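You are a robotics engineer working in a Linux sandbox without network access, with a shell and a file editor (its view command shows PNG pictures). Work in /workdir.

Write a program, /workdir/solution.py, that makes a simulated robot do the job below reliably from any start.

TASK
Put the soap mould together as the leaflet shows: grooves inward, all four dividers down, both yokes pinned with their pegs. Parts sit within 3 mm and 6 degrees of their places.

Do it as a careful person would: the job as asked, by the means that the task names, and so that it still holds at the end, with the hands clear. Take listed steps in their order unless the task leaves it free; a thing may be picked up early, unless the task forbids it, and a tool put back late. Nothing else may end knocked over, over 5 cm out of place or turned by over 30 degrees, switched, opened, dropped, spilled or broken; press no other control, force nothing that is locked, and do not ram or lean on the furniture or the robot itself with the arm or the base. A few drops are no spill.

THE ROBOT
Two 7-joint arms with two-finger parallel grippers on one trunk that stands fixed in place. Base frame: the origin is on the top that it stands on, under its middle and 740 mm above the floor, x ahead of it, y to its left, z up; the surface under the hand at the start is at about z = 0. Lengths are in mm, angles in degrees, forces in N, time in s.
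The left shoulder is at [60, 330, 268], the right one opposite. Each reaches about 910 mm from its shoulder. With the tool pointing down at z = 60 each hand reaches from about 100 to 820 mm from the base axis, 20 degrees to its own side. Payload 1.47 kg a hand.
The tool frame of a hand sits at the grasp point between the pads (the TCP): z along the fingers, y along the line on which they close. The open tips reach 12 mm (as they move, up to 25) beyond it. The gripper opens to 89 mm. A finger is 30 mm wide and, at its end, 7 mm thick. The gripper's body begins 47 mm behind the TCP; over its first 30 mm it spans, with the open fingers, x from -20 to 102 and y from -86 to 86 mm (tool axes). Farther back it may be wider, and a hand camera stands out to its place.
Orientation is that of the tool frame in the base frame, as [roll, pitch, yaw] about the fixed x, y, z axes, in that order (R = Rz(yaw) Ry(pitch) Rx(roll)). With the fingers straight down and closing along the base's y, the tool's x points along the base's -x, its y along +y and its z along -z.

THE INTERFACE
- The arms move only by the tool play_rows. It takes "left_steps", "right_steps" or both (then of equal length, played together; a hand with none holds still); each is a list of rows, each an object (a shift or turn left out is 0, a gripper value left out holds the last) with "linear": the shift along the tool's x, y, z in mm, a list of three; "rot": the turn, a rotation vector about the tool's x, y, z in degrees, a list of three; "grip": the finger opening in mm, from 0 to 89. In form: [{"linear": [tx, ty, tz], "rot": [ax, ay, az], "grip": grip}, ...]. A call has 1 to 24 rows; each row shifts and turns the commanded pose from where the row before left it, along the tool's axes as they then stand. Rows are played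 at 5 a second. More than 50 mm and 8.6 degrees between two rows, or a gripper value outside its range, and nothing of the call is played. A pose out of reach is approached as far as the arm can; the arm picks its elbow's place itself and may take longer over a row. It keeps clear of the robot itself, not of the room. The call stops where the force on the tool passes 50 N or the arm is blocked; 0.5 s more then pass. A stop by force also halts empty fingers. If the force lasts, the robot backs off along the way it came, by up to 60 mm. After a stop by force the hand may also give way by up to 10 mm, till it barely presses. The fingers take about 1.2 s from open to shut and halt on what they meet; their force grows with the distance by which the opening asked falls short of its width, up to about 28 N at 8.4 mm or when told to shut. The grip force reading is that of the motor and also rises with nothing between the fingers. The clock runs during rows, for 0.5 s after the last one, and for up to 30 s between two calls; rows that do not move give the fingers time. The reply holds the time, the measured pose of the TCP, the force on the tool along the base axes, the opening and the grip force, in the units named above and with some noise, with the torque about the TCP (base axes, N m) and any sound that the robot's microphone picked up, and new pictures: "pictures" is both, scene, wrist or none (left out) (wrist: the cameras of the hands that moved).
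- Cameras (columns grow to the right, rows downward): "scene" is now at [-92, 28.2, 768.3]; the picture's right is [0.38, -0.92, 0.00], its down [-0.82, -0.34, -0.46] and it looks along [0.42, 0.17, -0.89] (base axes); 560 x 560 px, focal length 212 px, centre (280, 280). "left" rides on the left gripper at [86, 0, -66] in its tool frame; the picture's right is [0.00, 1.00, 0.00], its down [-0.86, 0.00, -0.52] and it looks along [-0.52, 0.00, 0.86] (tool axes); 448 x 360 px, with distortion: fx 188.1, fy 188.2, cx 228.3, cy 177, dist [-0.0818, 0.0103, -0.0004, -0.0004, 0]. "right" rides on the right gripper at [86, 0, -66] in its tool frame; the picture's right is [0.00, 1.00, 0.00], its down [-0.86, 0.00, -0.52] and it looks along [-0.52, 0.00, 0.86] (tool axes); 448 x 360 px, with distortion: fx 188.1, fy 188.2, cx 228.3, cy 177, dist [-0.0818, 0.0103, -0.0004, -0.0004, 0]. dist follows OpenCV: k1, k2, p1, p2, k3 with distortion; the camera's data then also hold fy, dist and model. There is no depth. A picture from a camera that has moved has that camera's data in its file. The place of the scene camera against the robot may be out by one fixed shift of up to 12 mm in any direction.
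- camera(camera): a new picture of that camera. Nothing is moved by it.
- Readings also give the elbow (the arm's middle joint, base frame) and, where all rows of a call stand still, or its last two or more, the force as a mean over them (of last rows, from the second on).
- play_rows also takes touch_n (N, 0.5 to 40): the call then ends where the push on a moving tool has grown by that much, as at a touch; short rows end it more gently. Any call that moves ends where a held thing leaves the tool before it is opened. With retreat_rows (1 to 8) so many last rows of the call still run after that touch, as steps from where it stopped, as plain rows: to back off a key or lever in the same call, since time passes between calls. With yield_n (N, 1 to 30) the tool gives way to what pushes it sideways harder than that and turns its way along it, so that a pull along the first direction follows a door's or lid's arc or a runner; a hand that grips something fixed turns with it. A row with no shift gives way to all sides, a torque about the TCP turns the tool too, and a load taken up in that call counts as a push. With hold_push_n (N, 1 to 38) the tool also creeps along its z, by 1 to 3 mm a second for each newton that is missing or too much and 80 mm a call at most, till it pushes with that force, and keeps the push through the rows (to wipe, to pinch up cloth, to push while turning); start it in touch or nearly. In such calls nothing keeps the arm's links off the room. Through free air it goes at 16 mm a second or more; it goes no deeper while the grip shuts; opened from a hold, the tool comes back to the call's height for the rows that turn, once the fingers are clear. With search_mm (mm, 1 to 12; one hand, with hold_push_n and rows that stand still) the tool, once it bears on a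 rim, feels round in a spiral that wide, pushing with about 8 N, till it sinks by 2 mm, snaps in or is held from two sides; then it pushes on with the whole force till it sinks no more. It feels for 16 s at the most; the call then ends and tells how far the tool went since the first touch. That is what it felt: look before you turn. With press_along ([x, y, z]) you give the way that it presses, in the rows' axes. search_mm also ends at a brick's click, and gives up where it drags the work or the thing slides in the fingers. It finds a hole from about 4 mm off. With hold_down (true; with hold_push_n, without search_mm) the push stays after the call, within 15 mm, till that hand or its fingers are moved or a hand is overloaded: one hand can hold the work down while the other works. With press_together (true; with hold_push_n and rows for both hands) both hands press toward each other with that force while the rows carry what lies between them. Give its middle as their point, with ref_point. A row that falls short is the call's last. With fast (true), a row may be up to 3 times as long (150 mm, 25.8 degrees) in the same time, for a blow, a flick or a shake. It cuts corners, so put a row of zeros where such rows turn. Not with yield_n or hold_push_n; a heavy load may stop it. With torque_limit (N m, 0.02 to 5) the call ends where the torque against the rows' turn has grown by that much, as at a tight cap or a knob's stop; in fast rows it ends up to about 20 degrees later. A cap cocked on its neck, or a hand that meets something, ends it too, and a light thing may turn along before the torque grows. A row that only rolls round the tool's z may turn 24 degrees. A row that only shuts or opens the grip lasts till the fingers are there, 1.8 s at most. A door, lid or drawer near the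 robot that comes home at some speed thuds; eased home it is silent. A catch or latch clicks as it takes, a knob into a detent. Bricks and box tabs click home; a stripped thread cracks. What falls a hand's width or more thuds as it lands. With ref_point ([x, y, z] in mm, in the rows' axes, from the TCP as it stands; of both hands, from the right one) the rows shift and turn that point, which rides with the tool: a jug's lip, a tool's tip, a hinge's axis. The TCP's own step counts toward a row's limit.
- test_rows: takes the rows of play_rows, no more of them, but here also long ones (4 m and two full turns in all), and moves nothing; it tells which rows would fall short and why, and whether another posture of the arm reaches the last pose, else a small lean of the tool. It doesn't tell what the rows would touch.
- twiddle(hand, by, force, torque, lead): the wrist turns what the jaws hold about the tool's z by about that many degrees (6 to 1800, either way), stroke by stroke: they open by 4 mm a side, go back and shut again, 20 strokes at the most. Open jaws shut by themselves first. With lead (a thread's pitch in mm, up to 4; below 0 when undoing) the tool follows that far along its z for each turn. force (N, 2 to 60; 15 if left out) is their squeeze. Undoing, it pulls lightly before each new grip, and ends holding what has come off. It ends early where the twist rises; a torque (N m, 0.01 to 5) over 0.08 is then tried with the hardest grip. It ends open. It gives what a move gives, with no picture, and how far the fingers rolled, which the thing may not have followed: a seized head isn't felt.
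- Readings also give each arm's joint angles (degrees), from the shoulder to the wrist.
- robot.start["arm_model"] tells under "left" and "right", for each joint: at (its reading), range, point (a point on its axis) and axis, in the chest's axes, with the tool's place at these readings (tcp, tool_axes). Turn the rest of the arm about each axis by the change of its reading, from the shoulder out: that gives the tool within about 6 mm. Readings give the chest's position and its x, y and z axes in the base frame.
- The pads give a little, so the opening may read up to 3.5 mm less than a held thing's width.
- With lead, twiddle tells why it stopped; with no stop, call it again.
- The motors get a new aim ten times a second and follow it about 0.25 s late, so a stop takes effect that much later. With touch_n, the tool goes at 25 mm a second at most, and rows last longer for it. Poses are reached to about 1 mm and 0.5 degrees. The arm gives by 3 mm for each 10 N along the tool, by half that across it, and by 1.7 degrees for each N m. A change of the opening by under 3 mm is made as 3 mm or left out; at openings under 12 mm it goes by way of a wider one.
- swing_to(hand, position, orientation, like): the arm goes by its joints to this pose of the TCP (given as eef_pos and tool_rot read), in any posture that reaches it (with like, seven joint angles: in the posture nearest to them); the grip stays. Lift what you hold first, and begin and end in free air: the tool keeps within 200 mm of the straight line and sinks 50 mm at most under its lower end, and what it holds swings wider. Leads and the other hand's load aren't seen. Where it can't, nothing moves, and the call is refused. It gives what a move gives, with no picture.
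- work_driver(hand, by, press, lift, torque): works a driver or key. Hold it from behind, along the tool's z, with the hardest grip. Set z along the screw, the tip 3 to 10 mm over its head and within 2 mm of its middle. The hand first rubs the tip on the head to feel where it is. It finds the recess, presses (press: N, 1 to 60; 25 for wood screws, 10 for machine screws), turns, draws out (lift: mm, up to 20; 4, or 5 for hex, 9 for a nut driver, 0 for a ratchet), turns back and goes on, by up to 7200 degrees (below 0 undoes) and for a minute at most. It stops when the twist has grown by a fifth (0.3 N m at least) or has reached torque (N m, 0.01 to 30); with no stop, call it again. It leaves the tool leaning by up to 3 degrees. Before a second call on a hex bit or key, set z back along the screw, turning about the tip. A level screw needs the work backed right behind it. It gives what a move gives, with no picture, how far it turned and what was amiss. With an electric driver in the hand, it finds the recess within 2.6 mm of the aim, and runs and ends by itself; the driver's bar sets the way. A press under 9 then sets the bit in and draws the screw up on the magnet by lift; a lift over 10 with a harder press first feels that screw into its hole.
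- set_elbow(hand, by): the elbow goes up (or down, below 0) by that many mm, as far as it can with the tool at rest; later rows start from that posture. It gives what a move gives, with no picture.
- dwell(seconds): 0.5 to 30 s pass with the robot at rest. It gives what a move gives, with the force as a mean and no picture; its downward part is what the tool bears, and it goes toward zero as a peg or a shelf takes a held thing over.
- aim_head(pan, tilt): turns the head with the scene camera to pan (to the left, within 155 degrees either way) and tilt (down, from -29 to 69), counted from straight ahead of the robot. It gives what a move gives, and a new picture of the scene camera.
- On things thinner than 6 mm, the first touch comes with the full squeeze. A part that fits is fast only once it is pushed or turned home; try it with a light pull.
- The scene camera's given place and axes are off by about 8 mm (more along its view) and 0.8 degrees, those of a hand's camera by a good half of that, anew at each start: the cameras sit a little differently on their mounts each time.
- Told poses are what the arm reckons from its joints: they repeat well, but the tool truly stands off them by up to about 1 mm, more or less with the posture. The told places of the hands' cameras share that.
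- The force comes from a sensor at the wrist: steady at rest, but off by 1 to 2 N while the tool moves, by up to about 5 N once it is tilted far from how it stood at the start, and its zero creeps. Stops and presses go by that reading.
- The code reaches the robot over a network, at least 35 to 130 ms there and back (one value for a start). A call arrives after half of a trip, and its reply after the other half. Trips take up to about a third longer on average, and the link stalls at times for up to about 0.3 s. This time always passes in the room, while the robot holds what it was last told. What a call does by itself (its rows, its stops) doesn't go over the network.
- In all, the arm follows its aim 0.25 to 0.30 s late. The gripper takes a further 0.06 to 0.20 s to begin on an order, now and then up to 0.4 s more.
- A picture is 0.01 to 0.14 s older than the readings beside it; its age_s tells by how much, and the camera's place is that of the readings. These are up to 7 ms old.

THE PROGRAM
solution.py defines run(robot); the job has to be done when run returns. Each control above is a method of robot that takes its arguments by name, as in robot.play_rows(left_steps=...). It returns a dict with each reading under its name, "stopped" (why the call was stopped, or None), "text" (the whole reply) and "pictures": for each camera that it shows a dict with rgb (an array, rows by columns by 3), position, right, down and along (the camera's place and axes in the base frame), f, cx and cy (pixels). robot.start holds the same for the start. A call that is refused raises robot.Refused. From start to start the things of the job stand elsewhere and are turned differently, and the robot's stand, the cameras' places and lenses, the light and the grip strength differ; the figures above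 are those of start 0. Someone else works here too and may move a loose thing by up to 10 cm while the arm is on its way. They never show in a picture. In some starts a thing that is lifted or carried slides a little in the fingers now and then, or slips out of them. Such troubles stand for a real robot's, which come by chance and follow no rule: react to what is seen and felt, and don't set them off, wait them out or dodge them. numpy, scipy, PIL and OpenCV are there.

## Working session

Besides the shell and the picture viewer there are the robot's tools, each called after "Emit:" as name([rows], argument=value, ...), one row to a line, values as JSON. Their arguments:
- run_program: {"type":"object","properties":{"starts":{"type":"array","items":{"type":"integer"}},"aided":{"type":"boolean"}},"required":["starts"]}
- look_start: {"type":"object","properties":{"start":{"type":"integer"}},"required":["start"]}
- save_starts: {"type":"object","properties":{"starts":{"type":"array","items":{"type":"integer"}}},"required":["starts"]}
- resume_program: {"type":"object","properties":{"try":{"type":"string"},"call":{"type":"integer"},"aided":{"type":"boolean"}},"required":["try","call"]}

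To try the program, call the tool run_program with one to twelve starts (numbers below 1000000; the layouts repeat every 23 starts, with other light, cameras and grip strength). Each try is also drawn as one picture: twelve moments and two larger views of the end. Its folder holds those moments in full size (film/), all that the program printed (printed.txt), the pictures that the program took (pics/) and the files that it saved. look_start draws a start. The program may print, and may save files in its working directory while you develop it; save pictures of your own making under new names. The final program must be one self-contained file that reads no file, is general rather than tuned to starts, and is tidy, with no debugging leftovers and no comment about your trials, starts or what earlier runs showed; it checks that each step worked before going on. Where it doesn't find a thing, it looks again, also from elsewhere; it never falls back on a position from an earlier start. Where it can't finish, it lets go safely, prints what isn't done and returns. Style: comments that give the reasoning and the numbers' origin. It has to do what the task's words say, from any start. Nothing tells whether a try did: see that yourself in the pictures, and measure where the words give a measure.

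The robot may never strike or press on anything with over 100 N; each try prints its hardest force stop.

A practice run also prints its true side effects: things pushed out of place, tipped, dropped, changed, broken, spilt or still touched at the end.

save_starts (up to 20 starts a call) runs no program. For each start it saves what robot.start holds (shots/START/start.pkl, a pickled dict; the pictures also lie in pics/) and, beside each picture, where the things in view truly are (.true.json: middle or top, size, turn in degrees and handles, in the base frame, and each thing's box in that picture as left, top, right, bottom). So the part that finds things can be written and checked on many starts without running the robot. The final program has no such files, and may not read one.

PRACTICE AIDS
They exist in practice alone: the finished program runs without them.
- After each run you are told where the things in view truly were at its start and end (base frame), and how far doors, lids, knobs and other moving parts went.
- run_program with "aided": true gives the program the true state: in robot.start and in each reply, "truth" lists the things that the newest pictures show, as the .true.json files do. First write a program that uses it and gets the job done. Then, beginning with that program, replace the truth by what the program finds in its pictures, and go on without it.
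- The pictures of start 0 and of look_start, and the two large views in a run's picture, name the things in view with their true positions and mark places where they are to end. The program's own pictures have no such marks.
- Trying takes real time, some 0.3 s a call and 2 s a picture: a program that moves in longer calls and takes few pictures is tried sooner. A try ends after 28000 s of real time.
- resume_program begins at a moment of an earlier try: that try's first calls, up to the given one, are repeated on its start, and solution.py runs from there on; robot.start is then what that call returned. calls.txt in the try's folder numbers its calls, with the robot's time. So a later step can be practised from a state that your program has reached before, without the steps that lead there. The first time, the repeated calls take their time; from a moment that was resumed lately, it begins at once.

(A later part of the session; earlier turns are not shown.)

```bash
cd /workdir; ls; ls dev | head -100; wc -l src/*; cat dev/x_cfg.py dev/x_truth.py dev/x_stop.py; cat dev/build.sh dev/final.sh
```

```text
dev
pics
runs
shots
solution.py
src
start0
tab.py
A.pkl
T416.pkl
a.png
b.png
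ba0.py
ba1.py
build.sh
c.png
cal.pkl
cam0.py
col.py
det.py
dr.sh
e1.py
e10.py
e2.py
e3.py
e4.py
e5.py
e6.py
e7.py
e8.py
e9.py
ed.py
edge.py
ends1.txt
ends2.txt
ends3.txt
env.py
final.sh
fing.py
k.py
kk.py
last.py
lay.py
lay0.png
lay1.png
lg.sh
lib.py
lib0.py
lint.py
log.txt
m113.png
m113b.png
miss.png
miss.py
mont.py
no_13_div3_1.pkl
no_21_end0_1.pkl
no_21_peg3_1.pkl
plan.py
plan2.out
plan2.py
plan3.py
pm.png
pm.py
pm2.png
probe.py
rec_new.out
rec_old.out
resume.sh
seg.sh
sm.sh
solution_23of23.py
solution_v2g.py
solution_v2h.py
src_v1
src_v2a
src_v2b
src_v2c
src_v2d
src_v2e
src_v2f
src_v2g
src_v2h
t_416.py
t_9.py
t_9b.py
t_9c.py
t_arm.py
t_ax.py
t_b.py
t_blk.py
t_cal.py
t_cal2.py
t_clear.py
t_div.py
t_div2.py
t_drop.py
t_far.py
t_find.py
t_fur.py
t_fur2.py
t_fur3.py
t_gr.py
t_gr2.py
t_hand.py
t_hand2.py
t_m.py
t_mk.py
   106 src/10_geometry.py
    38 src/15_consts.py
   132 src/20_shapes.py
   363 src/30_fit.py
   395 src/35_find.py
   203 src/40_arm.py
   270 src/50_bench.py
   158 src/55_grasps.py
   303 src/60_job.py
   275 src/65_plan.py
    44 src/70_debug.py
  2287 total
RUN, FULL, LOST, NPLAN = '058_start416', (), (SIDE,), 3
import glob, json
from PIL import Image
_survey = Job.survey
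SH={'mould base':BASE,'grooved side':SIDE,'end block':END,'blue yoke':YOKE,'divider':DIVIDER,'divider holder':HOLDER,'locking peg':PEG}
def survey(self):
    fs = sorted(glob.glob(f'/workdir/runs/{RUN}/pics/*.png'), key=lambda f: int(f.split('/')[-1].split('_')[0]))[3:]
    def nxt():
        f = fs.pop(0); p = json.load(open(f[:-3] + 'json')); p['rgb'] = np.array(Image.open(f).convert('RGB'))
        arm = self.arms['right' in f.split('/')[-1]]
        return View(p, arm.camera, pose(p['position'], turn_of(np.array([p[k] for k in ('right', 'down', 'along')], float).T)) @ inv(HAND_CAMERA), 89)
    def first():
        V = [nxt() for _ in range(8)]; first_calibration(V[:4]); first_calibration(V[4:]); return V
    self.first_views = first; self.look_at = lambda *a: [nxt()]
    _survey(self); del self.first_views, self.look_at
    robot = self.arms[0].robot; T = {}
    for c in ('scene', 'left', 'right'):
        for t in robot.camera(camera=c)['truth']:
            if t['name'] in SH: T[t['name'], tuple(np.round(t['centre']))] = t
    T = list(T.values())
    for t in T: log('truth', t['name'], t['centre'], t['yaw'], t['tilt'])
    for b in (self.base, self.holder):
        t = [t for t in T if SH[t['name']] is b.shape]
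        if t: b.put(pose((*t[0]['centre'][:2], 0), (0, 0, yaw_of(b.T) + wrap(t[0]['yaw'] - yaw_of(b.T), 180))), ON_TABLE)
    for shape in STEPS:
        own = [np.array(t['centre']) for t in T if SH[t['name']] is shape]
        gone = [b for b in self.loose(shape) if min([norm(b.middle - c) for c in own] + [99]) > 5]
        gone.sort(key=lambda b: -b.T[0, 3] if shape is DIVIDER else -b.middle[1] if shape is SIDE else 0)
        for place in self.vacant(shape):
            mid = apply(self.base.T @ place, shape.bounds.mean(0))
            if gone and (shape in FULL or any(norm(mid - c) < 5 for c in own)): gone.pop(0).put(place, IN_MOULD[shape], self.base)
        if shape in LOST:
            for b in gone: b.put(globals().get('WAS', shift(z=70) @ b.world()), ON_TABLE); b.lost = True; log('lost', shape.name, b.middle)
    log('vacant', [len(self.vacant(s)) for s in STEPS])
Job.survey = survey
_plan = Job.plan; _n = [0]
def plan(self, shape):
    _n[0] += 1
    if _n[0] > NPLAN: raise SystemExit
    return _plan(self, shape)
Job.plan = plan
#!/bin/bash
cd /workdir; cat src/*.py "$@" > solution.py; python dev/lint.py
#!/bin/bash
# the program without any practice code
cd /workdir; cat $(ls src/*.py | grep -v debug) | grep -v '#DBG$' > solution.py; python dev/lint.py
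```

```bash
cd /workdir; diff -r dev/src_v2h src
```

```text
diff -r dev/src_v2h/35_find.py src/35_find.py
333c333
< def possible(body, others):
---
> def possible(body, others, room):
335c335
<     # Its like is not it, and the robot's own feet have the grey and the straight edges of a divider.
---
>     # Its like is not it; the robot's feet and the wall behind the table have a divider's grey and straight edges.
337c337
<     if twin or norm(POSTS - body.middle[:2]).min() < 70:
---
>     if twin or norm(POSTS - body.middle[:2]).min() < 70 or room.margin(body.middle[:2]) < 15:
343c343
< def search(chart, body, bodies, guesses, rests, slanting=False):
---
> def search(chart, body, bodies, guesses, rests, slanting=False, leads=()):
346a347
>     Each of the `leads`, places that have come to nothing before, counts against a match there.
351,352c352,353
<     def attempt(poses, sigma, lead):
<         bar = best[0] + lead
---
>     def attempt(poses, sigma, margin):
>         bar = best[0] + margin
355c356,357
<             match = settle(chart.views, body, bodies) * possible(body, [b for b in others if not b.lost])
---
>             match = settle(chart.views, body, bodies) * possible(body, [b for b in others if not b.lost], chart.room)
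>             match *= 0.85 ** sum(norm(lead - body.middle) < 25 for lead in leads)
360,361c362,364
<     for rest in rests:
<         attempt(chart.candidates(shape, rest, others, min(3, len(chart.views))), ON_TABLE, 0.04)
---
>     likely = [list(chart.candidates(shape, rest, others, min(3, len(chart.views)))) for rest in rests]
>     for poses in likely:
>         attempt(poses, ON_TABLE, 0.04)
372c375,376
<         falls = [guesses[0] if chart.half < np.inf else best[1]]
---
>         # From afar, a thing that leans looks most like one that lies flat.
>         falls = [guesses[0]] if chart.half < np.inf else [best[1], *likely[1][::2]]
379c383
<             # The nearest views do; with more freedom a wrong pose fits better too, so it has to lead clearly.
---
>             # The nearest views do; with more freedom a wrong pose fits better too, so it has to win clearly.
diff -r dev/src_v2h/50_bench.py src/50_bench.py
238c238
<     def find(self, body, views, guesses=(), near=None):
---
>     def find(self, body, views, guesses=(), near=None, leads=()):
240a241
>         closer = False
245c246,248
<             match = search(chart, body, self.resting, guesses, body.shape.rests, slanting) if views else 0.0
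---
>             # If nothing better turns up, an old lead may have been right after all.
>             leads = leads if attempt < 7 else ()
>             match = search(chart, body, self.resting, guesses, body.shape.rests, slanting, leads) if views else 0.0
248c251
<             # A first look, and a find far from where the thing was lost, have to be more convincing.
---
>             # A lost thing's first showing, nearby or all over the table, has to be more convincing; so has a far one.
250c253
<             needed = SURE if local and attempt == 0 else (MATCH + SURE) / 2 if far else MATCH
---
>             needed = SURE if near is not None and attempt in (0, 3) else (MATCH + SURE) / 2 if far else MATCH
258c261,262
<             if match > MATCH / 3 and attempt % 2 == 0:
---
>             closer = match > MATCH / 3 and not closer and not (local and attempt == 2)
>             if closer:
260c264
<             elif local:
---
>             elif local and attempt < 2:
diff -r dev/src_v2h/55_grasps.py src/55_grasps.py
15a16,18
> # The sine of the steepest line on which the fingers close. It is over that of 45 degrees, so that
> # a leaning part can always be taken across one of two axes.
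> STEEPEST = 0.75
78c81
<         if abs(T[2, axis]) > 0.6:
---
>         if abs(T[2, axis]) > STEEPEST:
diff -r dev/src_v2h/60_job.py src/60_job.py
29a30
>         self.leads = {}                         # where each part has seemed to be since it was last in the fingers
87a89
>         self.leads.pop(part, None)
142a145,161
> 
>     def drag(self, arm, part, goal, step):
>         """Press the shut finger tips on a part's top, and draw it along."""
>         arm.grip(0)
>         self.travel(arm, above(goal, HOVER), [goal, shift(*step) @ goal])
>         early = arm.move(above(goal, 8), 5, touch_n=4)
>         touched = not early and arm.move(above(goal, -4), 1, touch_n=4)
>         log('drag', early, touched, offset(arm.pose, goal), arm.force)  #DBG
>         if touched:
>             # The pads grip better than the table does; 10 N is several times any part's weight.
>             stopped = arm.move(shift(*step) @ arm.aim, 3, hold_push_n=10, press_along=(-arm.aim[2, :3]).tolist())
>             arm.aim = arm.pose
>             log('  dragged', stopped, offset(arm.pose, goal), arm.force)  #DBG
>             part.put(shift(*step) @ part.world(), ON_TABLE)
>         arm.move(above(arm.aim, HOVER), 10)
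>         part.lost = True
>         raise Trouble(f'the {part.shape.name} could not be taken where it lay')
diff -r dev/src_v2h/65_plan.py src/65_plan.py
53c53
<         if not self.find(body, views, guesses, near):
---
>         if not self.find(body, views, guesses, near, self.leads.get(body, ())):
55a56,57
>         if shape in STEPS:
>             self.leads.setdefault(body, []).append(body.middle)
146c148,149
<             if cost < best.cost and goal[2, 2] < -0.6 and abs(goal[2, 1]) < 0.6:
---
>             cost += 8 * ramp(abs(goal[2, 1]), 0.55, STEEPEST)
>             if cost < best.cost and goal[2, 2] < -0.6 and abs(goal[2, 1]) < STEEPEST:
152a156,176
>     def dragging(self, part):
>         """The best way to draw a part that can't be taken out to where there is more room."""
>         near, best = neighbours(part, self.resting), NO_STEP
>         points = apply(part.world(), np.concatenate([skin(b, 6) for b in part.shape.hull]))
>         gap = lambda step: min([3] + [b.distance(points + step).min() for b in near])
>         # It may graze what it touches now, but push nothing.
>         steps = [apply(spin(z=way), (50, 0, 0)) for way in range(0, 360, 15)]
>         steps = [step for step in steps if all(gap(step * k / 5) > gap(0) - 1 for k in range(1, 6))]
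>         steps.sort(key=lambda step: -self.space((points + step)[:, :2], near).min())
>         for step, along, heading, lean in itertools.product(steps[:3], (0, -0.3, 0.3), range(0, 360, 30), (0, -30, 30)):
>             spot = (part.middle + along * part.shape.size[0] * part.world()[:3, 0])[:2]
>             # The tips are 30 mm wide, so leaning they come down on a corner.
>             top = points[norm(points[:, :2] - spot) < 17, 2].max(initial=0)
>             corner = (15 * np.sign(lean), 0, tip_reach(0))
>             goal = pose((*spot, top), (0, 0, heading)) @ spin(y=180 - lean) @ inv(pose(corner))
>             ends = goal, shift(*step) @ goal
>             for arm in self.arms if all(room_for(apply(T, hand_skin(0)), near) for T in ends) else ():
>                 cost = sum(self.strain(arm, T, 0, part) for T in ends) + abs(lean) / 10 + 10 * abs(along)
>                 best = cheaper(best, Step(cost, arm, goal, functools.partial(self.drag, arm, part, goal, step)))
>         return best
> 
177,178c201,202
<                 break
<         return step
---
>                 return step
>         return cheaper(*map(self.dragging, parts))
195c219,224
<                     raise Trouble(f'no arm can get at the {due[0].name}')
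---
>                     # What was lost may have been mistaken for a look-alike in some corner.
>                     unsure = [part for part in self.loose(due[0]) if len(self.leads.get(part, ())) in (1, 2)]
>                     if not unsure:
>                         raise Trouble(f'no arm can get at the {due[0].name}')
>                     unsure[0].lost = True
>                     continue
```

```bash
cd /workdir; cat src/10_geometry.py src/15_consts.py src/20_shapes.py
```

```text
"""Put the soap mould together: two sides, two end blocks, four dividers, two yokes, two pegs.

The hand cameras survey the table, and models of the parts are fitted to the pictures' edges. Then
one deed after another is planned from how things stand: take a part, put it in, or, where that
can't be done directly, set it down or pass it to the other hand first. Each deed checks its outcome
by sight and touch. What has slipped, fallen or been moved is looked for again from several sides.
"""
import bisect
import collections
import contextlib
import functools
import itertools

import cv2
import numpy as np
from scipy import ndimage
from scipy.spatial.distance import cdist
from scipy.spatial.transform import Rotation

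# ---------------------------------------------------------------- poses
# A pose is a 4 x 4 matrix. Lengths are in mm, angles in degrees, forces in N.


def pose(at=(0, 0, 0), turn=(0, 0, 0)):
    """The pose at a point, turned by a rotation vector."""
    T = np.eye(4)
    T[:3, :3] = cv2.Rodrigues(np.radians(turn))[0]
    T[:3, 3] = at
    return T


def shift(x=0.0, y=0.0, z=0.0):
    return pose((x, y, z))


def spin(x=0.0, y=0.0, z=0.0):
    return pose(turn=(x, y, z))


def frame(at, y, up):
    """The pose at a point with this y axis, and its z axis as near to `up` as can be."""
    x = np.cross(y, up)
    T = pose(at)
    T[:3, :3] = np.transpose([v / norm(v) for v in (x, y, np.cross(x, y))])
    return T


def inv(T):
    out = np.eye(4)
    out[:3, :3] = T[:3, :3].T
    out[:3, 3] = -T[:3, :3].T @ T[:3, 3]
    return out


def apply(T, points):
    return np.asarray(points, float) @ T[:3, :3].T + T[:3, 3]


def turn_of(R):
    return np.degrees(Rotation.from_matrix(R[:3, :3]).as_rotvec())


def offset(T, T0):
    """Shift and turn that lead from T0 to T, in the axes that both are given in."""
    return np.r_[T[:3, 3] - T0[:3, 3], turn_of(T[:3, :3] @ T0[:3, :3].T)]


def moved(T, step):
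    """T shifted and turned about its own origin: the reverse of offset."""
    out = pose(T[:3, 3] + step[:3], step[3:])
    out[:3, :3] = out[:3, :3] @ T[:3, :3]
    return out


def yaw_of(T):
    return np.degrees(np.arctan2(T[1, 0], T[0, 0]))


def wrap(angle, period=360.0):
    return (angle + period / 2) % period - period / 2


def norm(v):
    return np.linalg.norm(v, axis=-1)


def box(x, y, z):
    """An upright box as its two corners; a single number stands for -it to +it."""
    return np.array([(-r, r) if np.isscalar(r) else sorted(r) for r in (x, y, z)], float).T


def corners(b):
    return np.array(list(itertools.product(*b.T)))


def skin(b, step=15.0):
    """Points spread over a box's faces."""
    grid = np.array(list(itertools.product(
        *(np.linspace(low, high, int(np.ceil((high - low) / step)) + 1) for low, high in b.T))))
    return grid[((grid == b[0]) | (grid == b[1])).any(1)]


def box_distance(points, boxes):
    """From points to the nearest of some boxes; below zero inside one."""
    beyond = np.maximum(boxes[:, 0] - points[:, None], points[:, None] - boxes[:, 1])
    return (norm(np.maximum(beyond, 0)) + np.minimum(beyond.max(-1), 0)).min(1)


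# ---------------------------------------------------------------- the robot
# Links in the arm's plane as (out, up) at zero angles, from robot.start['arm_model'].
UPPER_ARM, FOREARM, WRIST = np.array([52.5, 293.0]), np.array([-77.5, 342.5]), np.array([76.0, 247.0])
POSTS = np.array([(0, 0), (60, 330), (60, -330)])    # where the mast and the arms stand on the table
# The hand camera in the tool frame, as told: it leans 31 degrees toward the fingers.
HAND_CAMERA = shift(86.5, 0, -66.5) @ spin(y=-31.14) @ spin(z=90)
# Likely errors, as three shifts and three turns: a camera on its mount, an arm at its told pose.
CAMERA_MOUNT = np.array([4, 4, 8, 0.35, 0.35, 0.35])
ARM_SLACK = np.array([0.35, 0.35, 0.35, 0.04, 0.04, 0.04])
EDGE_NOISE = 0.4                # pixels, on a clear edge


def tip_reach(opening):
    """How far the finger tips stand beyond the TCP: they come forward on an arc as they shut."""
    return np.interp(opening, (0, 20, 40, 60, 75, 89), (25, 24.8, 23.3, 20, 16.5, 12))


def gripper_boxes(opening):
    """The hand in the tool frame, as its camera shows it: tips, fingers, links, body."""
    tip, half = tip_reach(opening), opening / 2
    pieces = [(15, half, half + 7, tip - 17, tip), (15, half, half + 12, tip - 37, tip - 15),
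              (18, half + 2, half + 22, tip - 50, tip - 35), (18, half + 2, half + 42, -50, tip - 45)]
    return np.array([box(x, (s * y0, s * y1), (z0, z1)) for x, y0, y1, z0, z1 in pieces for s in (1, -1)]
                    + [box((-20, 45), 86, (-120, -47))])


def hand_boxes(opening):
    """The fingers, the knuckles, the body and the camera, in the tool frame."""
    rest = [box((-22, 45), min(86, opening / 2 + 48), (-80, -47)), box(40, 52, (-170, -80)),
            box((45, 104), 25, (-105, -47))]
    return np.array([*gripper_boxes(opening)[:-1], *rest])


@functools.cache
def hand_skin(opening):
    return np.concatenate([skin(b) for b in hand_boxes(opening)])


class Shape:
    """A part as boxes less cut-outs, with the edges that a camera can see on it.

    Its origin is the middle of its underside, x runs along it and y through its thickness.
    `falls` are the turns that bring it onto the other faces on which it can come to rest.
    """

    def __init__(self, name, colour, solids, cuts=(), rings=(), rods=(), falls=()):
        self.name, self.colour, self.rods = name, colour, rods
        self.bounds = np.array([np.min(solids, (0, 1)), np.max(solids, (0, 1))])
        self.size = self.bounds[1] - self.bounds[0]
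        grid = [np.unique(np.array([*solids, *cuts])[:, :, k]) for k in range(3)]
        mids = np.stack(np.meshgrid(*[(g[1:] + g[:-1]) / 2 for g in grid], indexing='ij'), -1)
        full = np.zeros(mids.shape[:3], bool)
        for blocks, value in ((solids, True), (cuts, False)):
            for b in blocks:
                full[((mids > b[0]) & (mids < b[1])).all(-1)] = value
        self.boxes = self._merge_cells(grid, full)
        self.hull = np.array(solids)
        outer = corners(self.bounds) * (np.sqrt(2), np.sqrt(2), 1) if rods else corners(self.bounds)
        self.rests = [shift(z=-apply(T, outer)[:, 2].min()) @ T for T in (np.eye(4), *falls)]
        edges = [] if rods else self._find_edges(grid, full)
        for x, y, z, radius in rings:
            a = np.linspace(0, 2 * np.pi, 13)
            # The chords' middles, where they are sampled, lie on the circle.
            r = radius / np.cos(a[1] / 2)
            rim = np.c_[x + r * np.cos(a), y + r * np.sin(a), np.full(len(a), z)]
            edges += list(zip(rim[:-1], rim[1:]))
        self.edges = np.array(edges)

    @staticmethod
    def _merge_cells(grid, full):
        left, boxes = full.copy(), []
        while left.any():
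            lo = np.argwhere(left)[0]
            hi = lo + 1
            for k in (2, 1, 0):
                while hi[k] < full.shape[k]:
                    hi[k] += 1
                    if not full[tuple(map(slice, lo, hi))].all():
                        hi[k] -= 1
                        break
            left[tuple(map(slice, lo, hi))] = False
            boxes.append([[g[i] for g, i in zip(grid, end)] for end in (lo, hi)])
        return np.array(boxes)

    @staticmethod
    def _find_edges(grid, full):
        """A grid line is an edge where one or three of the four cells round it are filled."""
        edges = []
        for k in range(3):
            a, b = (k + 1) % 3, (k + 2) % 3
            f = np.pad(full.transpose(k, a, b), 1).astype(int)
            odd = (f[:, 1:, 1:] + f[:, :-1, 1:] + f[:, 1:, :-1] + f[:, :-1, :-1]) % 2
            for i, j in np.argwhere(odd.any(0)):
                for run in np.flatnonzero(np.diff(odd[:, i, j])).reshape(-1, 2):
                    ends = np.zeros((2, 3))
                    ends[:, k], ends[:, a], ends[:, b] = grid[k][run], grid[a][i], grid[b][j]
                    edges.append(ends)
        return edges

    def edges_from(self, eye):
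        """The edges, with the outlines of the round pieces as they show from a point."""
        edges = list(self.edges)
        for radius, z0, z1 in self.rods:
            a = np.arctan2(eye[1], eye[0])
            half = np.arccos(radius / max(norm(eye[:2]), radius))
            for b in (a - half, a + half):
                edges.append([[radius * np.cos(b), radius * np.sin(b), z] for z in (z0, z1)])
        return np.array(edges)

    def distance(self, points):
        return box_distance(points, self.hull)


class Leaflet(Shape):
    """A wedge whose face leans back by 28 degrees. Steps inside it stand for what it hides."""
    yaws = range(-30, 31)                       # it faces the robot

    def __init__(self):
        steps = [box((0.53 * z - 96, 96 - 0.2 * z), 210, (0, z)) for z in range(1, 266, 33)]
        super().__init__('leaflet', 'other', steps)

    def distance(self, points):
        face = (0.53 * points[:, 2] - points[:, 0] - 96.5) / np.hypot(1, 0.53)
        return np.maximum(face, box_distance(points, self.bounds[None])) - FURNITURE_MARGIN


class Pot(Shape):
    """A round pot with two wire handles that stand out along the table."""
    yaws = (0,)

    def __init__(self):
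        super().__init__('pot', 'other', [box(x, y, (0, 130)) for x, y in ((87, 37), (67, 67), (37, 87))])

    def distance(self, points):
        handles = box_distance(points, box(55, 141, (85, 125))[None])
        return np.minimum(handles, np.maximum(norm(points[:, :2]) - 95, points[:, 2] - 130)) - FURNITURE_MARGIN


FURNITURE = Leaflet(), Pot()
FURNITURE_MARGIN = 4.0                          # these two are placed less finely than the parts

# ---------------------------------------------------------------- the kit
# Sizes come from fitting these shapes to close-up pictures; the play is 0.5 to 1 mm a side.
POCKET_Y, POCKET_FLOOR, BASE_TOP, RIM = 45.5, 11.0, 20.0, 77.0
END_X, DIVIDER_X = (-104.2, 104.2), (-58.5, -19.5, 19.5, 58.5)
HOLDER_X, HOLDER_FLOOR = (-105, -55, -5, 45), 4.0
YOKE_LEGS, PEG_SHANK = 16.0, 30.0

BASE = Shape('mould base', 'red', [box(150, 72, (0, BASE_TOP))],
             [box(130.5, (y - 8.5, y + 8.5), (POCKET_FLOOR, BASE_TOP)) for y in (-POCKET_Y, POCKET_Y)])
# The grooves face -y, and end where the side goes into its pocket.
SIDE = Shape('grooved side', 'ochre', [box(130, 8, (0, 66))],
             [box((x - half, x + half), (-8, -2.9), (BASE_TOP - POCKET_FLOOR, 66))
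              for places, half in ((END_X, 9.75), (DIVIDER_X, 3.25)) for x in places],
             falls=[spin(x=90), spin(x=-90), spin(x=180)])
END = Shape('end block', 'red', [box(41.5, 9, (0, 56.5))], rings=[(0, 0, 56.5, 4.4)],
            falls=[spin(x=90), spin(y=90), spin(x=180)])
DIVIDER = Shape('divider', 'steel', [box(41.6, 2.5, (0, 56)), box(15.7, 2.5, (56, 76))],
                falls=[spin(x=90), spin(y=90)])
YOKE = Shape('yoke', 'blue', [box(68, 10, (0, 30))], [box(54, 10, (0, YOKE_LEGS))], rings=[(0, 0, 30, 4.4)],
             falls=[spin(x=90), spin(x=180)])
# A round piece hides at least as much as the square box that fits inside it.
PEG = Shape('peg', 'red', [box(2.3, 2.3, (0, PEG_SHANK)), box(6.3, 6.3, (PEG_SHANK, 49))],
            rings=[(0, 0, PEG_SHANK, 9), (0, 0, 45.7, 9)], rods=[(3.3, 2, PEG_SHANK), (9, PEG_SHANK, 45.7)],
            falls=[spin(x=90), spin(x=180)])
HOLDER = Shape('divider holder', 'green', [box(130, 50, (0, 18))],
               [box((x - 3.25, x + 3.25), 42.5, (HOLDER_FLOOR, 18)) for x in HOLDER_X],
               rings=[(105, y, 18, 4.6) for y in (-25, 25)])
```

```bash
cd /workdir; cat src/35_find.py
```

```text
# ---------------------------------------------------------------- finding things
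# A match is the share of a thing's edges that the pictures bear out. Wood grain and shadows can
# supply a third of them by chance, while shade and gloss can wipe out up to half of the true ones.
MATCH, SURE = 0.42, 0.62
CHANCE = np.random.default_rng(0)
ON_TABLE = (8, 8, 0.1, 0.03, 0.03, 8)           # a thing that rests there can only slide and turn
FALLEN = (3, 3, 2.5, 2.5, 2.5, 3)               # one that leans on something is free in all ways
IN_HOLDER = (0.5, 0.5, 0.1, 0.7, 0.1, 0.5)
# Only these tell which way round a side or an end block is: spots, each with the way that it faces.
MARKS = {SIDE: [((x, -5.5, 66), (0, 0, 1)) for x in DIVIDER_X]
         + [((x, -8, z), (0, -1, 0)) for x in DIVIDER_X for z in (33, 62)],
         END: [((0, 0, 56.5), (0, 0, 1))]}
CELL = 3.0                                      # mm; a little more than a survey picture's pixel


def first_calibration(views):
    """Place a camera roughly by its own open fingers, and learn the table's hue in it."""
    camera = views[0].camera
    grey = cv2.GaussianBlur(np.mean([v.rgb for v in views], (0, 3)), (0, 0), 1.0)
    half, tip, t = views[0].opening / 2, tip_reach(views[0].opening), np.linspace(0.15, 0.85, 6)[:, None]
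    # The finger's edges that stand against the background, each with the way into the finger.
    rims = [((15, half + 1, tip), (15, half + 7, tip), (-1, 0, -1)),
            ((15, half, tip), (-15, half, tip), (0, 1, -1)),
            ((-15, half, tip), (-15, half, tip - 30), (1, 1, 0)),
            ((15, half + 7, tip), (15, half + 7, tip - 15), (-1, -1, 0))]
    pairs = np.array([[(a + t * np.subtract(b, a) + k * np.array(inward)) * (1, s, 1)
                       for a, b, inward in rims for s in (1, -1)] for k in (0.8, -0.8)])
    q = apply(inv(HAND_CAMERA), pairs.reshape(2, -1, 3))
    across = np.arange(-14, 14.1)
    shifts = np.array(list(itertools.product(across, across, 2 * across)))
    inner, outer = (sample(np.log(grey + 5), views[0].pixels(side - shifts[:, None])) for side in q)
    # The true fingers are a little rounder than these rims, which the constant makes up for.
    camera.error[:3] = shifts[np.minimum(outer - inner, 0.6).mean(1).argmax()] + (0.3, 0.8, -2.8)
    # Between the arms and before the leaflet, most of what shows is bare table.
    spots = np.array(list(itertools.product(range(130, 480, 10), range(-370, 500, 10), [0])))
    camera.table_hue = np.median(np.concatenate(
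        [sample(v.hue, uv[ok]) for v in views for uv, ok in [v.shows(spots)]]), 0)


def lattice(low, high, cell):
    return np.stack(np.meshgrid(*(np.arange(a, b, cell) for a, b in zip(low, high)), indexing='ij'), -1)


def at_height(xy, height):
    return np.concatenate([xy, np.full_like(xy[..., :1], height)], -1)


class Room:
    """The table's extent, and the walls beside it."""

    def __init__(self, views):
        xy = lattice((-200, -1200), (1000, 1400), 6.0)
        points = at_height(xy, 0)
        bare = np.zeros(xy.shape[:2], bool)
        for view in views:
            uv, ok = view.shows(points)
            wood = cv2.erode(cv2.medianBlur(view.colours['table'], 5), np.ones((3, 3), np.uint8))
            bare |= ok & (sample(wood, uv) > 0.5) & (norm(points - view.eye[:3, 3]) < 800)
        # Specks of the table's colour turn up elsewhere too; the table is the one wide patch.
        wide = ndimage.binary_opening(bare, iterations=5)
        patches = ndimage.label(ndimage.binary_dilation(wide, iterations=7))[0] * wide
        table = patches == np.bincount(patches[wide]).argmax()
        self.low, self.high = xy[table].min(0), xy[table].max(0)
        # Walls run 25 mm beyond the far and left edges, of which 20 are kept as a margin.
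        # The far one can pass for table, which is 840 deep.
        self.high[0] = min(self.high[0], self.low[0] + 840)
        self.walls = self.high + 5

    def margin(self, xy):
        """How far points lie inside the table's edge."""
        return np.minimum(xy - self.low, self.high - xy).min(-1)


class Chart:
    """The table, or a square of it, on which the pictures are laid over one another."""

    def __init__(self, views, room, middle=(0, 0), half=np.inf):
        self.views, self.room, self.half = views, room, half
        self.xy = lattice(np.maximum(room.low, np.subtract(middle, half)),
                          np.minimum(room.high, np.add(middle, half)), CELL)

    def share(self, colour, heights, known):
        """How much each cell has that colour at all these heights, leaving out what known things cover."""
        points = np.array([at_height(self.xy, h) for h in heights])
        total, weight = np.zeros((2, *points.shape[:3]), np.float32)
        for view in self.views:
            uv, ok = view.shows(points)
            covered = np.zeros(view.rgb.shape[:2], np.uint8)
            for body in known:
                covered |= view.outline(body.world(view), body.shape.boxes, 2)
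            # The floor is red too, so rays that pass the table's edge tell nothing.
            eye = view.eye[:3, 3]
            ends = (eye + (points - eye) * eye[2] / (eye[2] - points[..., 2:]))[..., :2]
            ok &= self.room.margin(ends) > 12
            w = (ok & (sample(covered, uv) == 0)) * (400 / norm(points - eye)) ** 2
            total += w * sample(view.colours[colour], uv)
            weight += w
        return (total / (weight + 0.05)).min(0)

    def footing(self, shape, known):
        """Where the leaflet or the pot stands at the back of the table. Only the front half of its foot shows."""
        share, best = self.share(shape.colour, [3], known), (-np.inf, None)
        grid = at_height(lattice((-270, -270), (271, 271), CELL), 3)
        for yaw in shape.yaws:
            beyond = shape.distance(apply(spin(z=-yaw), grid).reshape(-1, 3)).reshape(grid.shape[:2])
            front = grid[..., 0] < -20
            inside, around = front * ramp(beyond, 1.5, -1.5), front * ramp(np.abs(beyond - 9), 9, 6)
            kernel = (inside / inside.sum() - around / around.sum()).astype(np.float32)
            score = cv2.filter2D(share, -1, kernel, borderType=cv2.BORDER_CONSTANT) * (self.xy[..., 0] > 520)
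            cell = np.unravel_index(score.argmax(), score.shape)
            best = max(best, (score[cell], pose((*self.xy[cell], 0), (0, 0, yaw))), key=lambda b: b[0])
        log('footing', shape.name, float(best[0]), best[1][:2, 3], yaw_of(best[1]))  #DBG
        return best[1]

    def candidates(self, shape, rest, known, count):
        """The likeliest poses for a shape lying as in `rest`: its colour inside, another around."""
        extent = apply(rest, corners(shape.bounds))
        half, middle = np.ptp(extent, axis=0)[:2] / 2, extent.mean(0)
        # Only a cell right under the thing has its colour at both the foot and the top of its bulk.
        bulk = apply(rest, max(shape.boxes, key=lambda b: np.prod(b[1] - b[0])))[:, 2]
        share = self.share(shape.colour, np.interp((0.15, 0.85), (0, 1), bulk), known)
        span = CELL * int((norm(half) + 30) / CELL)
        grid = lattice((-span, -span), (span + 1, span + 1), CELL)
        yaws = np.arange(0, 180, np.clip(300 / half.max(), 2, 30))
        scores = []
        for yaw in yaws:
            beyond = (np.abs(grid @ spin(z=yaw)[:2, :2]) - half).max(-1)
            inside, around = ramp(beyond, 1, -2), ramp(np.abs(beyond - 9), 9, 6)
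            kernel = inside / inside.sum() - around / around.sum()
            scores.append(cv2.filter2D(share, -1, kernel.astype(np.float32), borderType=cv2.BORDER_CONSTANT))
        best, turn = np.max(scores, 0), np.argmax(scores, 0)
        for _ in range(count):
            if best.max() < 0.1:
                return
            cell = np.unravel_index(best.argmax(), best.shape)
            for half_turn in (0, 180):
                yield pose((*self.xy[cell], 0), (0, 0, yaws[turn[cell]] + half_turn)) @ shift(*-middle[:2]) @ rest
            best[norm(self.xy - self.xy[cell]) < max(20, half.max() / 2)] = 0


def likeness(views, body, scenery):
    """How much the pictures have the body's colour where they should show it."""
    grid = np.array(list(itertools.product((0.15, 0.5, 0.85), repeat=3)))
    boxes = body.shape.boxes
    points = (boxes[:, :1] + grid * (boxes[:, 1:] - boxes[:, :1])).reshape(-1, 3)
    volume = np.repeat(np.prod(boxes[:, 1] - boxes[:, 0], 1), len(grid))
    hit = total = 0.0
    for view in views:
        world = apply(body.world(view), points)
        uv, ok = view.shows(world)
        ok &= ~hidden(view.eye[:3, 3], world, [(b.world(view), b.shape.boxes) for b in scenery if b is not body])
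        weight = ok * volume / volume.sum() * (400 / norm(world - view.eye[:3, 3])) ** 2
        hit += (weight * sample(view.colours[body.shape.colour], uv)).sum()
        total += weight.sum()
    return hit / (total + 0.02)


def family(body, bodies):
    """A body and all that rests on it."""
    return [body] + [b for b in bodies if b.root is body and b is not body]


def settle(views, body, bodies):
    """Fit one body with what it carries, and say from 0 to 1 how well the pictures match it."""
    body.T = sweep(views, body, family(body, bodies), bodies)
    traces = fit(views, family(body, bodies), bodies, (3, 2), only=body)
    return agreement(traces) * np.sqrt(likeness(views, body, bodies))


def track_along(views, body, bodies):
    """Track a long thing from starts all along its length.

    Its long edges match wherever it is tried, and so do most of its grooves at one pitch (39 mm) further on.
    """
    shown, starts = family(body, bodies), [body.T]
    for body.T in [body.T @ shift(19.5 * k) for k in sorted(range(-5, 6), key=abs)]:
        starts.append(sweep(views, body, shown, bodies))
    return track(views, body, shown, bodies, starts)


class Clues:
    """What in a view may belong to a lost part: its colour, and the edges that no known thing accounts for."""
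    WAYS = 8                                    # directions of edges

    def __init__(self, view, colour, known, cloud):
        self.view, self.colour = view, view.colours[colour]
        uv, ok = view.shows(cloud)
        self.depth = np.full(np.add(view.rgb.shape[:2], 2) // 3, np.inf)
        np.minimum.at(self.depth, tuple(uv[ok].T[::-1].astype(int) // 3), norm(cloud[ok] - view.eye[:3, 3]))
        # The leaflet shows look-alikes of all the parts.
        furniture = [view.outline(b.T, b.shape.boxes, 3) for b in known if b.shape in FURNITURE]
        self.mask = np.max([view.hand_mask, *furniture], 0)
        taken = self.mask.copy()
        for e in trace(view, known, known, 1):
            lines = np.rint(np.stack([e.uv - e.span / 2, e.uv + e.span / 2], 1)).astype(np.int32)
            cv2.polylines(taken, list(lines), False, 255, 3)
        level = cv2.GaussianBlur(np.log(view.rgb + 25), (0, 0), 0.9)
        slopes = np.gradient(3 * level - 2 * level.mean(2, keepdims=True), axis=(1, 0))
        whole = norm(np.hypot(*slopes)) + 1e-6
        self.edges = []
        for angle in np.arange(self.WAYS) * np.pi / self.WAYS:
            across = norm(slopes[1] * np.cos(angle) - slopes[0] * np.sin(angle))
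            self.edges.append((ramp(across, 0.03, 0.12) * (across / whole) ** 6 * (taken == 0)).astype(np.float32))

    def blur(self, pixels):
        wide = np.ones((2 * pixels + 1, 2 * pixels + 1), np.uint8)
        self.near = np.array([cv2.GaussianBlur(cv2.dilate(e, wide), (0, 0), 0.7 + pixels / 2) for e in self.edges])

    def read(self, points, runs):
        """For points on edges that run this way: whether they show, and the edge and colour found there."""
        view, eye = self.view, inv(self.view.eye).astype(np.float32)
        q, way = points @ eye[:3, :3].T + eye[:3, 3], runs @ eye[:3, :3].T
        uv = view.pixels(q)
        u, v = np.moveaxis(np.clip(uv + 0.5, 0, np.subtract(view.rgb.shape[1::-1], 1)).astype(int), -1, 0)
        shows = view.inside(uv) & (self.mask[v, u] == 0) & (norm(q) < self.depth[v // 3, u // 3] + 9)
        across = way[..., :2] * q[..., 2:] - q[..., :2] * way[..., 2:]
        angle = np.rint(np.arctan2(across[..., 1], across[..., 0]) / np.pi * self.WAYS).astype(int) % self.WAYS
        return shows, self.near[angle, v, u], self.colour[v, u]


def tumbles(views, shape, known, was):
    """Likely poses of a thing that fell from the pose `was`, and may have come to rest on or against others.

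    Random poses are let down onto what is known to be there, and the best are varied ever more finely.
    """
    centre = shape.bounds.mean(0)
    middle = apply(was, centre)[:2]
    cloud = np.concatenate([apply(b.world(), skin(piece, 2.5))
                            for b in known if b.shape not in FURNITURE for piece in b.shape.boxes])
    clues = [Clues(view, shape.colour, known, cloud) for view in views]
    heights = np.zeros((400, 400), np.float32)
    cell = lambda p: tuple(np.clip((p[..., k] - middle[k]) / CELL + 200, 0, 399).astype(int) for k in (0, 1))
    np.maximum.at(heights, cell(cloud), cloud[:, 2])
    # Points spread evenly along the edges, and a few inside the thing. A side's grooves may well be hidden.
    edges = (Shape('', '', shape.hull) if shape is SIDE else shape).edges_from((0, 500, 0)) - centre
    runs = edges[:, 1] - edges[:, 0]
    shares = np.r_[0, np.cumsum(norm(runs))] / norm(runs).sum()
    steps = np.interp((np.arange(40) + 0.5) / 40, shares, range(len(shares)))
    rim, runs = edges[steps.astype(int), 0] + runs[steps.astype(int)] * (steps % 1)[:, None], runs[steps.astype(int)]
    bulk = max(shape.boxes, key=lambda b: np.prod(b[1] - b[0])) - centre
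    inner = bulk[0] + (bulk[1] - bulk[0]) * np.array(list(itertools.product((0.15, 0.5, 0.85), (0.5,), (0.2, 0.8))))
    points, runs = np.r_[rim, inner].astype(np.float32), np.r_[runs, inner].astype(np.float32)
    feet = (np.concatenate([skin(b, 14) for b in shape.hull]) - centre).astype(np.float32)

    def judge(places, turns):
        """A place is x, y and how far the thing has sunk into a slot too narrow for the map of heights."""
        R = turns.as_matrix().astype(np.float32).transpose(0, 2, 1)
        low = feet @ R + at_height(places[:, :2], 0)[:, None]
        z = np.maximum((heights[cell(low)] - low[..., 2]).max(1) - np.abs(places[:, 2]), -low[..., 2].min(1))
        at = np.c_[places[:, :2], z].astype(np.float32)
        shows, edge, colour = np.array([c.read(points @ R + at[:, None], runs @ R) for c in clues]).swapaxes(0, 1)
        mean = lambda value, part: ((shows * value)[..., part].sum((0, 2))
                                    / (shows[..., part].sum((0, 2)) + 0.2 * shows[:, 0, part].size))
        return at, mean(edge, slice(len(rim))) + 0.4 * mean(colour, slice(len(rim), None))

    # A third of them lie level and a third lean, mostly about their length.
    count = 30000
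    turn = functools.partial(Rotation.from_rotvec, degrees=True)
    rests = Rotation.from_matrix(np.array(shape.rests)[CHANCE.integers(len(shape.rests), size=2 * count), :3, :3])
    leans = turn(CHANCE.normal(0, (30, 10, 0), (2 * count, 3)) * (np.arange(2 * count) % 2)[:, None])
    fallen = turn(np.outer(CHANCE.uniform(0, 360, 2 * count), (0, 0, 1))) * leans * rests
    # The rest are caught right under where they fell, turned in their own plane.
    caught = (Rotation.from_matrix(was[:3, :3]) * turn(CHANCE.normal(0, (10, 0, 5), (count, 3)))
              * turn(np.outer(CHANCE.uniform(0, 360, count), (0, 1, 0))))
    under = np.c_[(CHANCE.normal(0, (25, 10, 0), (count, 3)) @ was[:3, :3].T)[:, :2], CHANCE.uniform(0, 15, count)]
    places = np.r_[CHANCE.normal(0, (60, 60, 0), (2 * count, 3)), under] + (*middle, 0)
    turns = Rotation.concatenate([fallen, caught])
    for pixels, keep in ((3, 600), (2, 200), (2, 80), (1, 30), (1, 12), (0, 6)):
        for c in clues:
            c.blur(pixels)
        at, score = map(np.concatenate, zip(*(judge(places[k:k + 3000], turns[k:k + 3000])
                                              for k in range(0, len(places), 3000))))
        # Only the best of each cluster goes on, so that one good guess does not crowd out the others.
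        ends = turns.apply(shape.size * (0.5, 0, 0)), turns.apply(shape.size * (0, 0, 0.5))
        best = []
        for k in np.argsort(-score)[:6000]:
            if len(best) < keep and all(norm(at[best] - at[k]) + norm(ends[1][best] - ends[1][k])
                                        + np.minimum(*(norm(ends[0][best] - s * ends[0][k]) for s in (1, -1))) > 14):
                best.append(k)
        found = [pose(at[k], turns[k].as_rotvec(True)) @ shift(*-centre) for k in best]
        again = np.repeat(best, 12000 // keep if keep > 50 else 200)
        size = (0.7 + pixels) * CHANCE.uniform(0, 1.6, (len(again), 1))
        places = places[again] + size * CHANCE.normal(0, (1, 1, 0.4), (len(again), 3))
        turns = turns[again] * turn(size * CHANCE.normal(0, 90 / shape.size[[2, 0, 0]].clip(40), (len(again), 3)))
    return found + [T @ spin(z=180) for T in found if shape is SIDE]


def marks_seen(views, body, turn, scenery):
    """Above zero if the pictures have grooves or a hole where the turned body would, below if they have plain wood."""
    spots, normals = np.array(MARKS[body.shape], float).swapaxes(0, 1)
    rows = spots[:, None] + np.outer(np.arange(-14, 15), (1, 0, 0))
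    total = 0.0
    for view in views:
        T, eye = body.world(view) @ turn, view.eye[:3, 3]
        points, rays = apply(T, rows), apply(inv(T), eye) - spots
        uv, ok = view.shows(points)
        blockers = [(b.world(view), b.shape.boxes) for b in scenery if b is not body]
        ok = ok.all(1) & ~hidden(eye, points.reshape(-1, 3), blockers).reshape(ok.shape).any(1)
        # A mark differs from the wood 11 mm to either side of it, which a shadow's edge does not.
        profile = np.log(sample(cv2.GaussianBlur(view.rgb, (0, 0), 0.6), uv) + 10)
        middle = profile[:, 11:-11]
        contrast = np.minimum(norm(middle - profile[:, :-22]), norm(middle - profile[:, 22:])).max(1)
        weight = ok * ramp((rays * normals).sum(1) / norm(rays), 0.15, 0.6) * np.minimum(1, (250 / norm(rays)) ** 2)
        total += weight @ (2 * ramp(contrast, 0.05, 0.25) - 1)
    return total


def right_way(views, body, scenery, like):
    """The pose of a side or end block, with the half turn that puts its grooves or hole where they show.

    Where the pictures can't tell, it counts as having turned least from the pose `like`.
    """
    if body.shape not in MARKS:
        return body.T
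    middle = shift(z=body.shape.size[2] / 2)
    turns = [middle @ pose(turn=turn) @ inv(middle) for turn in [(0, 0, 0), *180 * np.eye(3)]]
    log('  marks', np.array([marks_seen(views, body, turn, scenery) for turn in turns]))  #DBG
    return body.T @ max(turns, key=lambda turn: marks_seen(views, body, turn, scenery)
                        - norm(turn_of(inv(like) @ body.T @ turn)) / 400)


def levelled(shape, T):
    """The pose on the bare table that is nearest to a slanting one."""
    rest = max(all_rests(shape), key=lambda rest: rest[2, :3] @ T[2, :3])
    R = T @ inv(rest)
    rest = spin(z=np.degrees(np.arctan2(R[1, 0] - R[0, 1], R[0, 0] + R[1, 1]))) @ rest
    centre = shape.bounds.mean(0)
    return shift(*(apply(T, centre) - apply(rest, centre))[:2]) @ rest


def possible(body, others, room):
    """From 1 down to 0 as the body reaches deeper into other things than a slight error of its pose explains."""
    # Its like is not it; the robot's feet and the wall behind the table have a divider's grey and straight edges.
    twin = any(b.shape is body.shape and norm(b.middle - body.middle) < 8 for b in others)
    if twin or norm(POSTS - body.middle[:2]).min() < 70 or room.margin(body.middle[:2]) < 15:
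        return 0.0
    points = apply(body.world(), np.concatenate([skin(b, 10) for b in body.shape.boxes]))
    return ramp(min(box_distance(apply(inv(b.world()), points), b.shape.boxes).min() for b in others), -8, -3)


def search(chart, body, bodies, guesses, rests, slanting=False, leads=()):
    """Try the body at the guesses and the likeliest places; leave it at the best, and return that match.

    Where it may be `slanting` and none of these is convincing, it is tried in all ways.
    Each of the `leads`, places that have come to nothing before, counts against a match there.
    """
    shape, others = body.shape, [b for b in bodies if b.root is not body]
    best = [-1.0, body.T]

    def attempt(poses, sigma, margin):
        bar = best[0] + margin
        for T in poses:
            body.put(T, sigma)
            match = settle(chart.views, body, bodies) * possible(body, [b for b in others if not b.lost], chart.room)
            match *= 0.85 ** sum(norm(lead - body.middle) < 25 for lead in leads)
            if match > bar:
                bar, best[:] = match, (match, body.T)

    attempt(guesses, ON_TABLE, 0)
    likely = [list(chart.candidates(shape, rest, others, min(3, len(chart.views)))) for rest in rests]
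    for poses in likely:
        attempt(poses, ON_TABLE, 0.04)
    if shape.size[0] > 100 and best[0] > MATCH / 3:
        body.put(best[1], ON_TABLE)
        track_along(chart.views, body, bodies)
        attempt([body.T], ON_TABLE, 0)
    if slanting and np.abs(best[1][2, :3]).max() < 0.999:
        attempt([best[1]], FALLEN, 0)
    if slanting and best[0] < SURE:
        at = apply(best[1], shape.bounds.mean(0))
        attempt([pose(at, (0, 0, yaw)) @ shift(*-at) @ best[1] for yaw in range(24, 360, 24)], ON_TABLE, 0)
    if slanting and best[0] < SURE:
        # From afar, a thing that leans looks most like one that lies flat.
        falls = [guesses[0]] if chart.half < np.inf else [best[1], *likely[1][::2]]
        if shape is DIVIDER and chart.half == np.inf:
            # It can cartwheel for 300 mm, and on end it mirrors the table, so that only its edges give it away.
            steps = sorted(lattice((-260, -260), (261, 261), 130).reshape(-1, 2), key=norm)
            falls += [shift(*step) @ guesses[0] for step in steps if chart.room.margin(guesses[0][:2, 3] + step) > 0]
        for was in falls:
            middle = apply(was, shape.bounds.mean(0))[:2]
            # The nearest views do; with more freedom a wrong pose fits better too, so it has to win clearly.
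            near = sorted(chart.views, key=lambda v: norm(v.eye[:2, 3] - middle) - 500 * v.shows([(*middle, 0)])[1][0])
            if best[0] < SURE:
                attempt(tumbles(near[:5], shape, others, was), FALLEN, 0.05)
        if shape is DIVIDER:
            # All but its tab matches just as well upside down.
            attempt([best[1] @ pose((0, 0, shape.hull[0, 1, 2]), (0, 180, 0))], FALLEN, 0)
        # With nothing to lean on it lies level, even where a slight slant matches a little better.
        outline = apply(best[1], skin(shape.bounds, 8))
        if all(b.distance(outline).min() > 4 for b in others):
            attempt([levelled(shape, best[1])], ON_TABLE, -0.1)
    body.put(best[1], ON_TABLE)
    return best[0]
```

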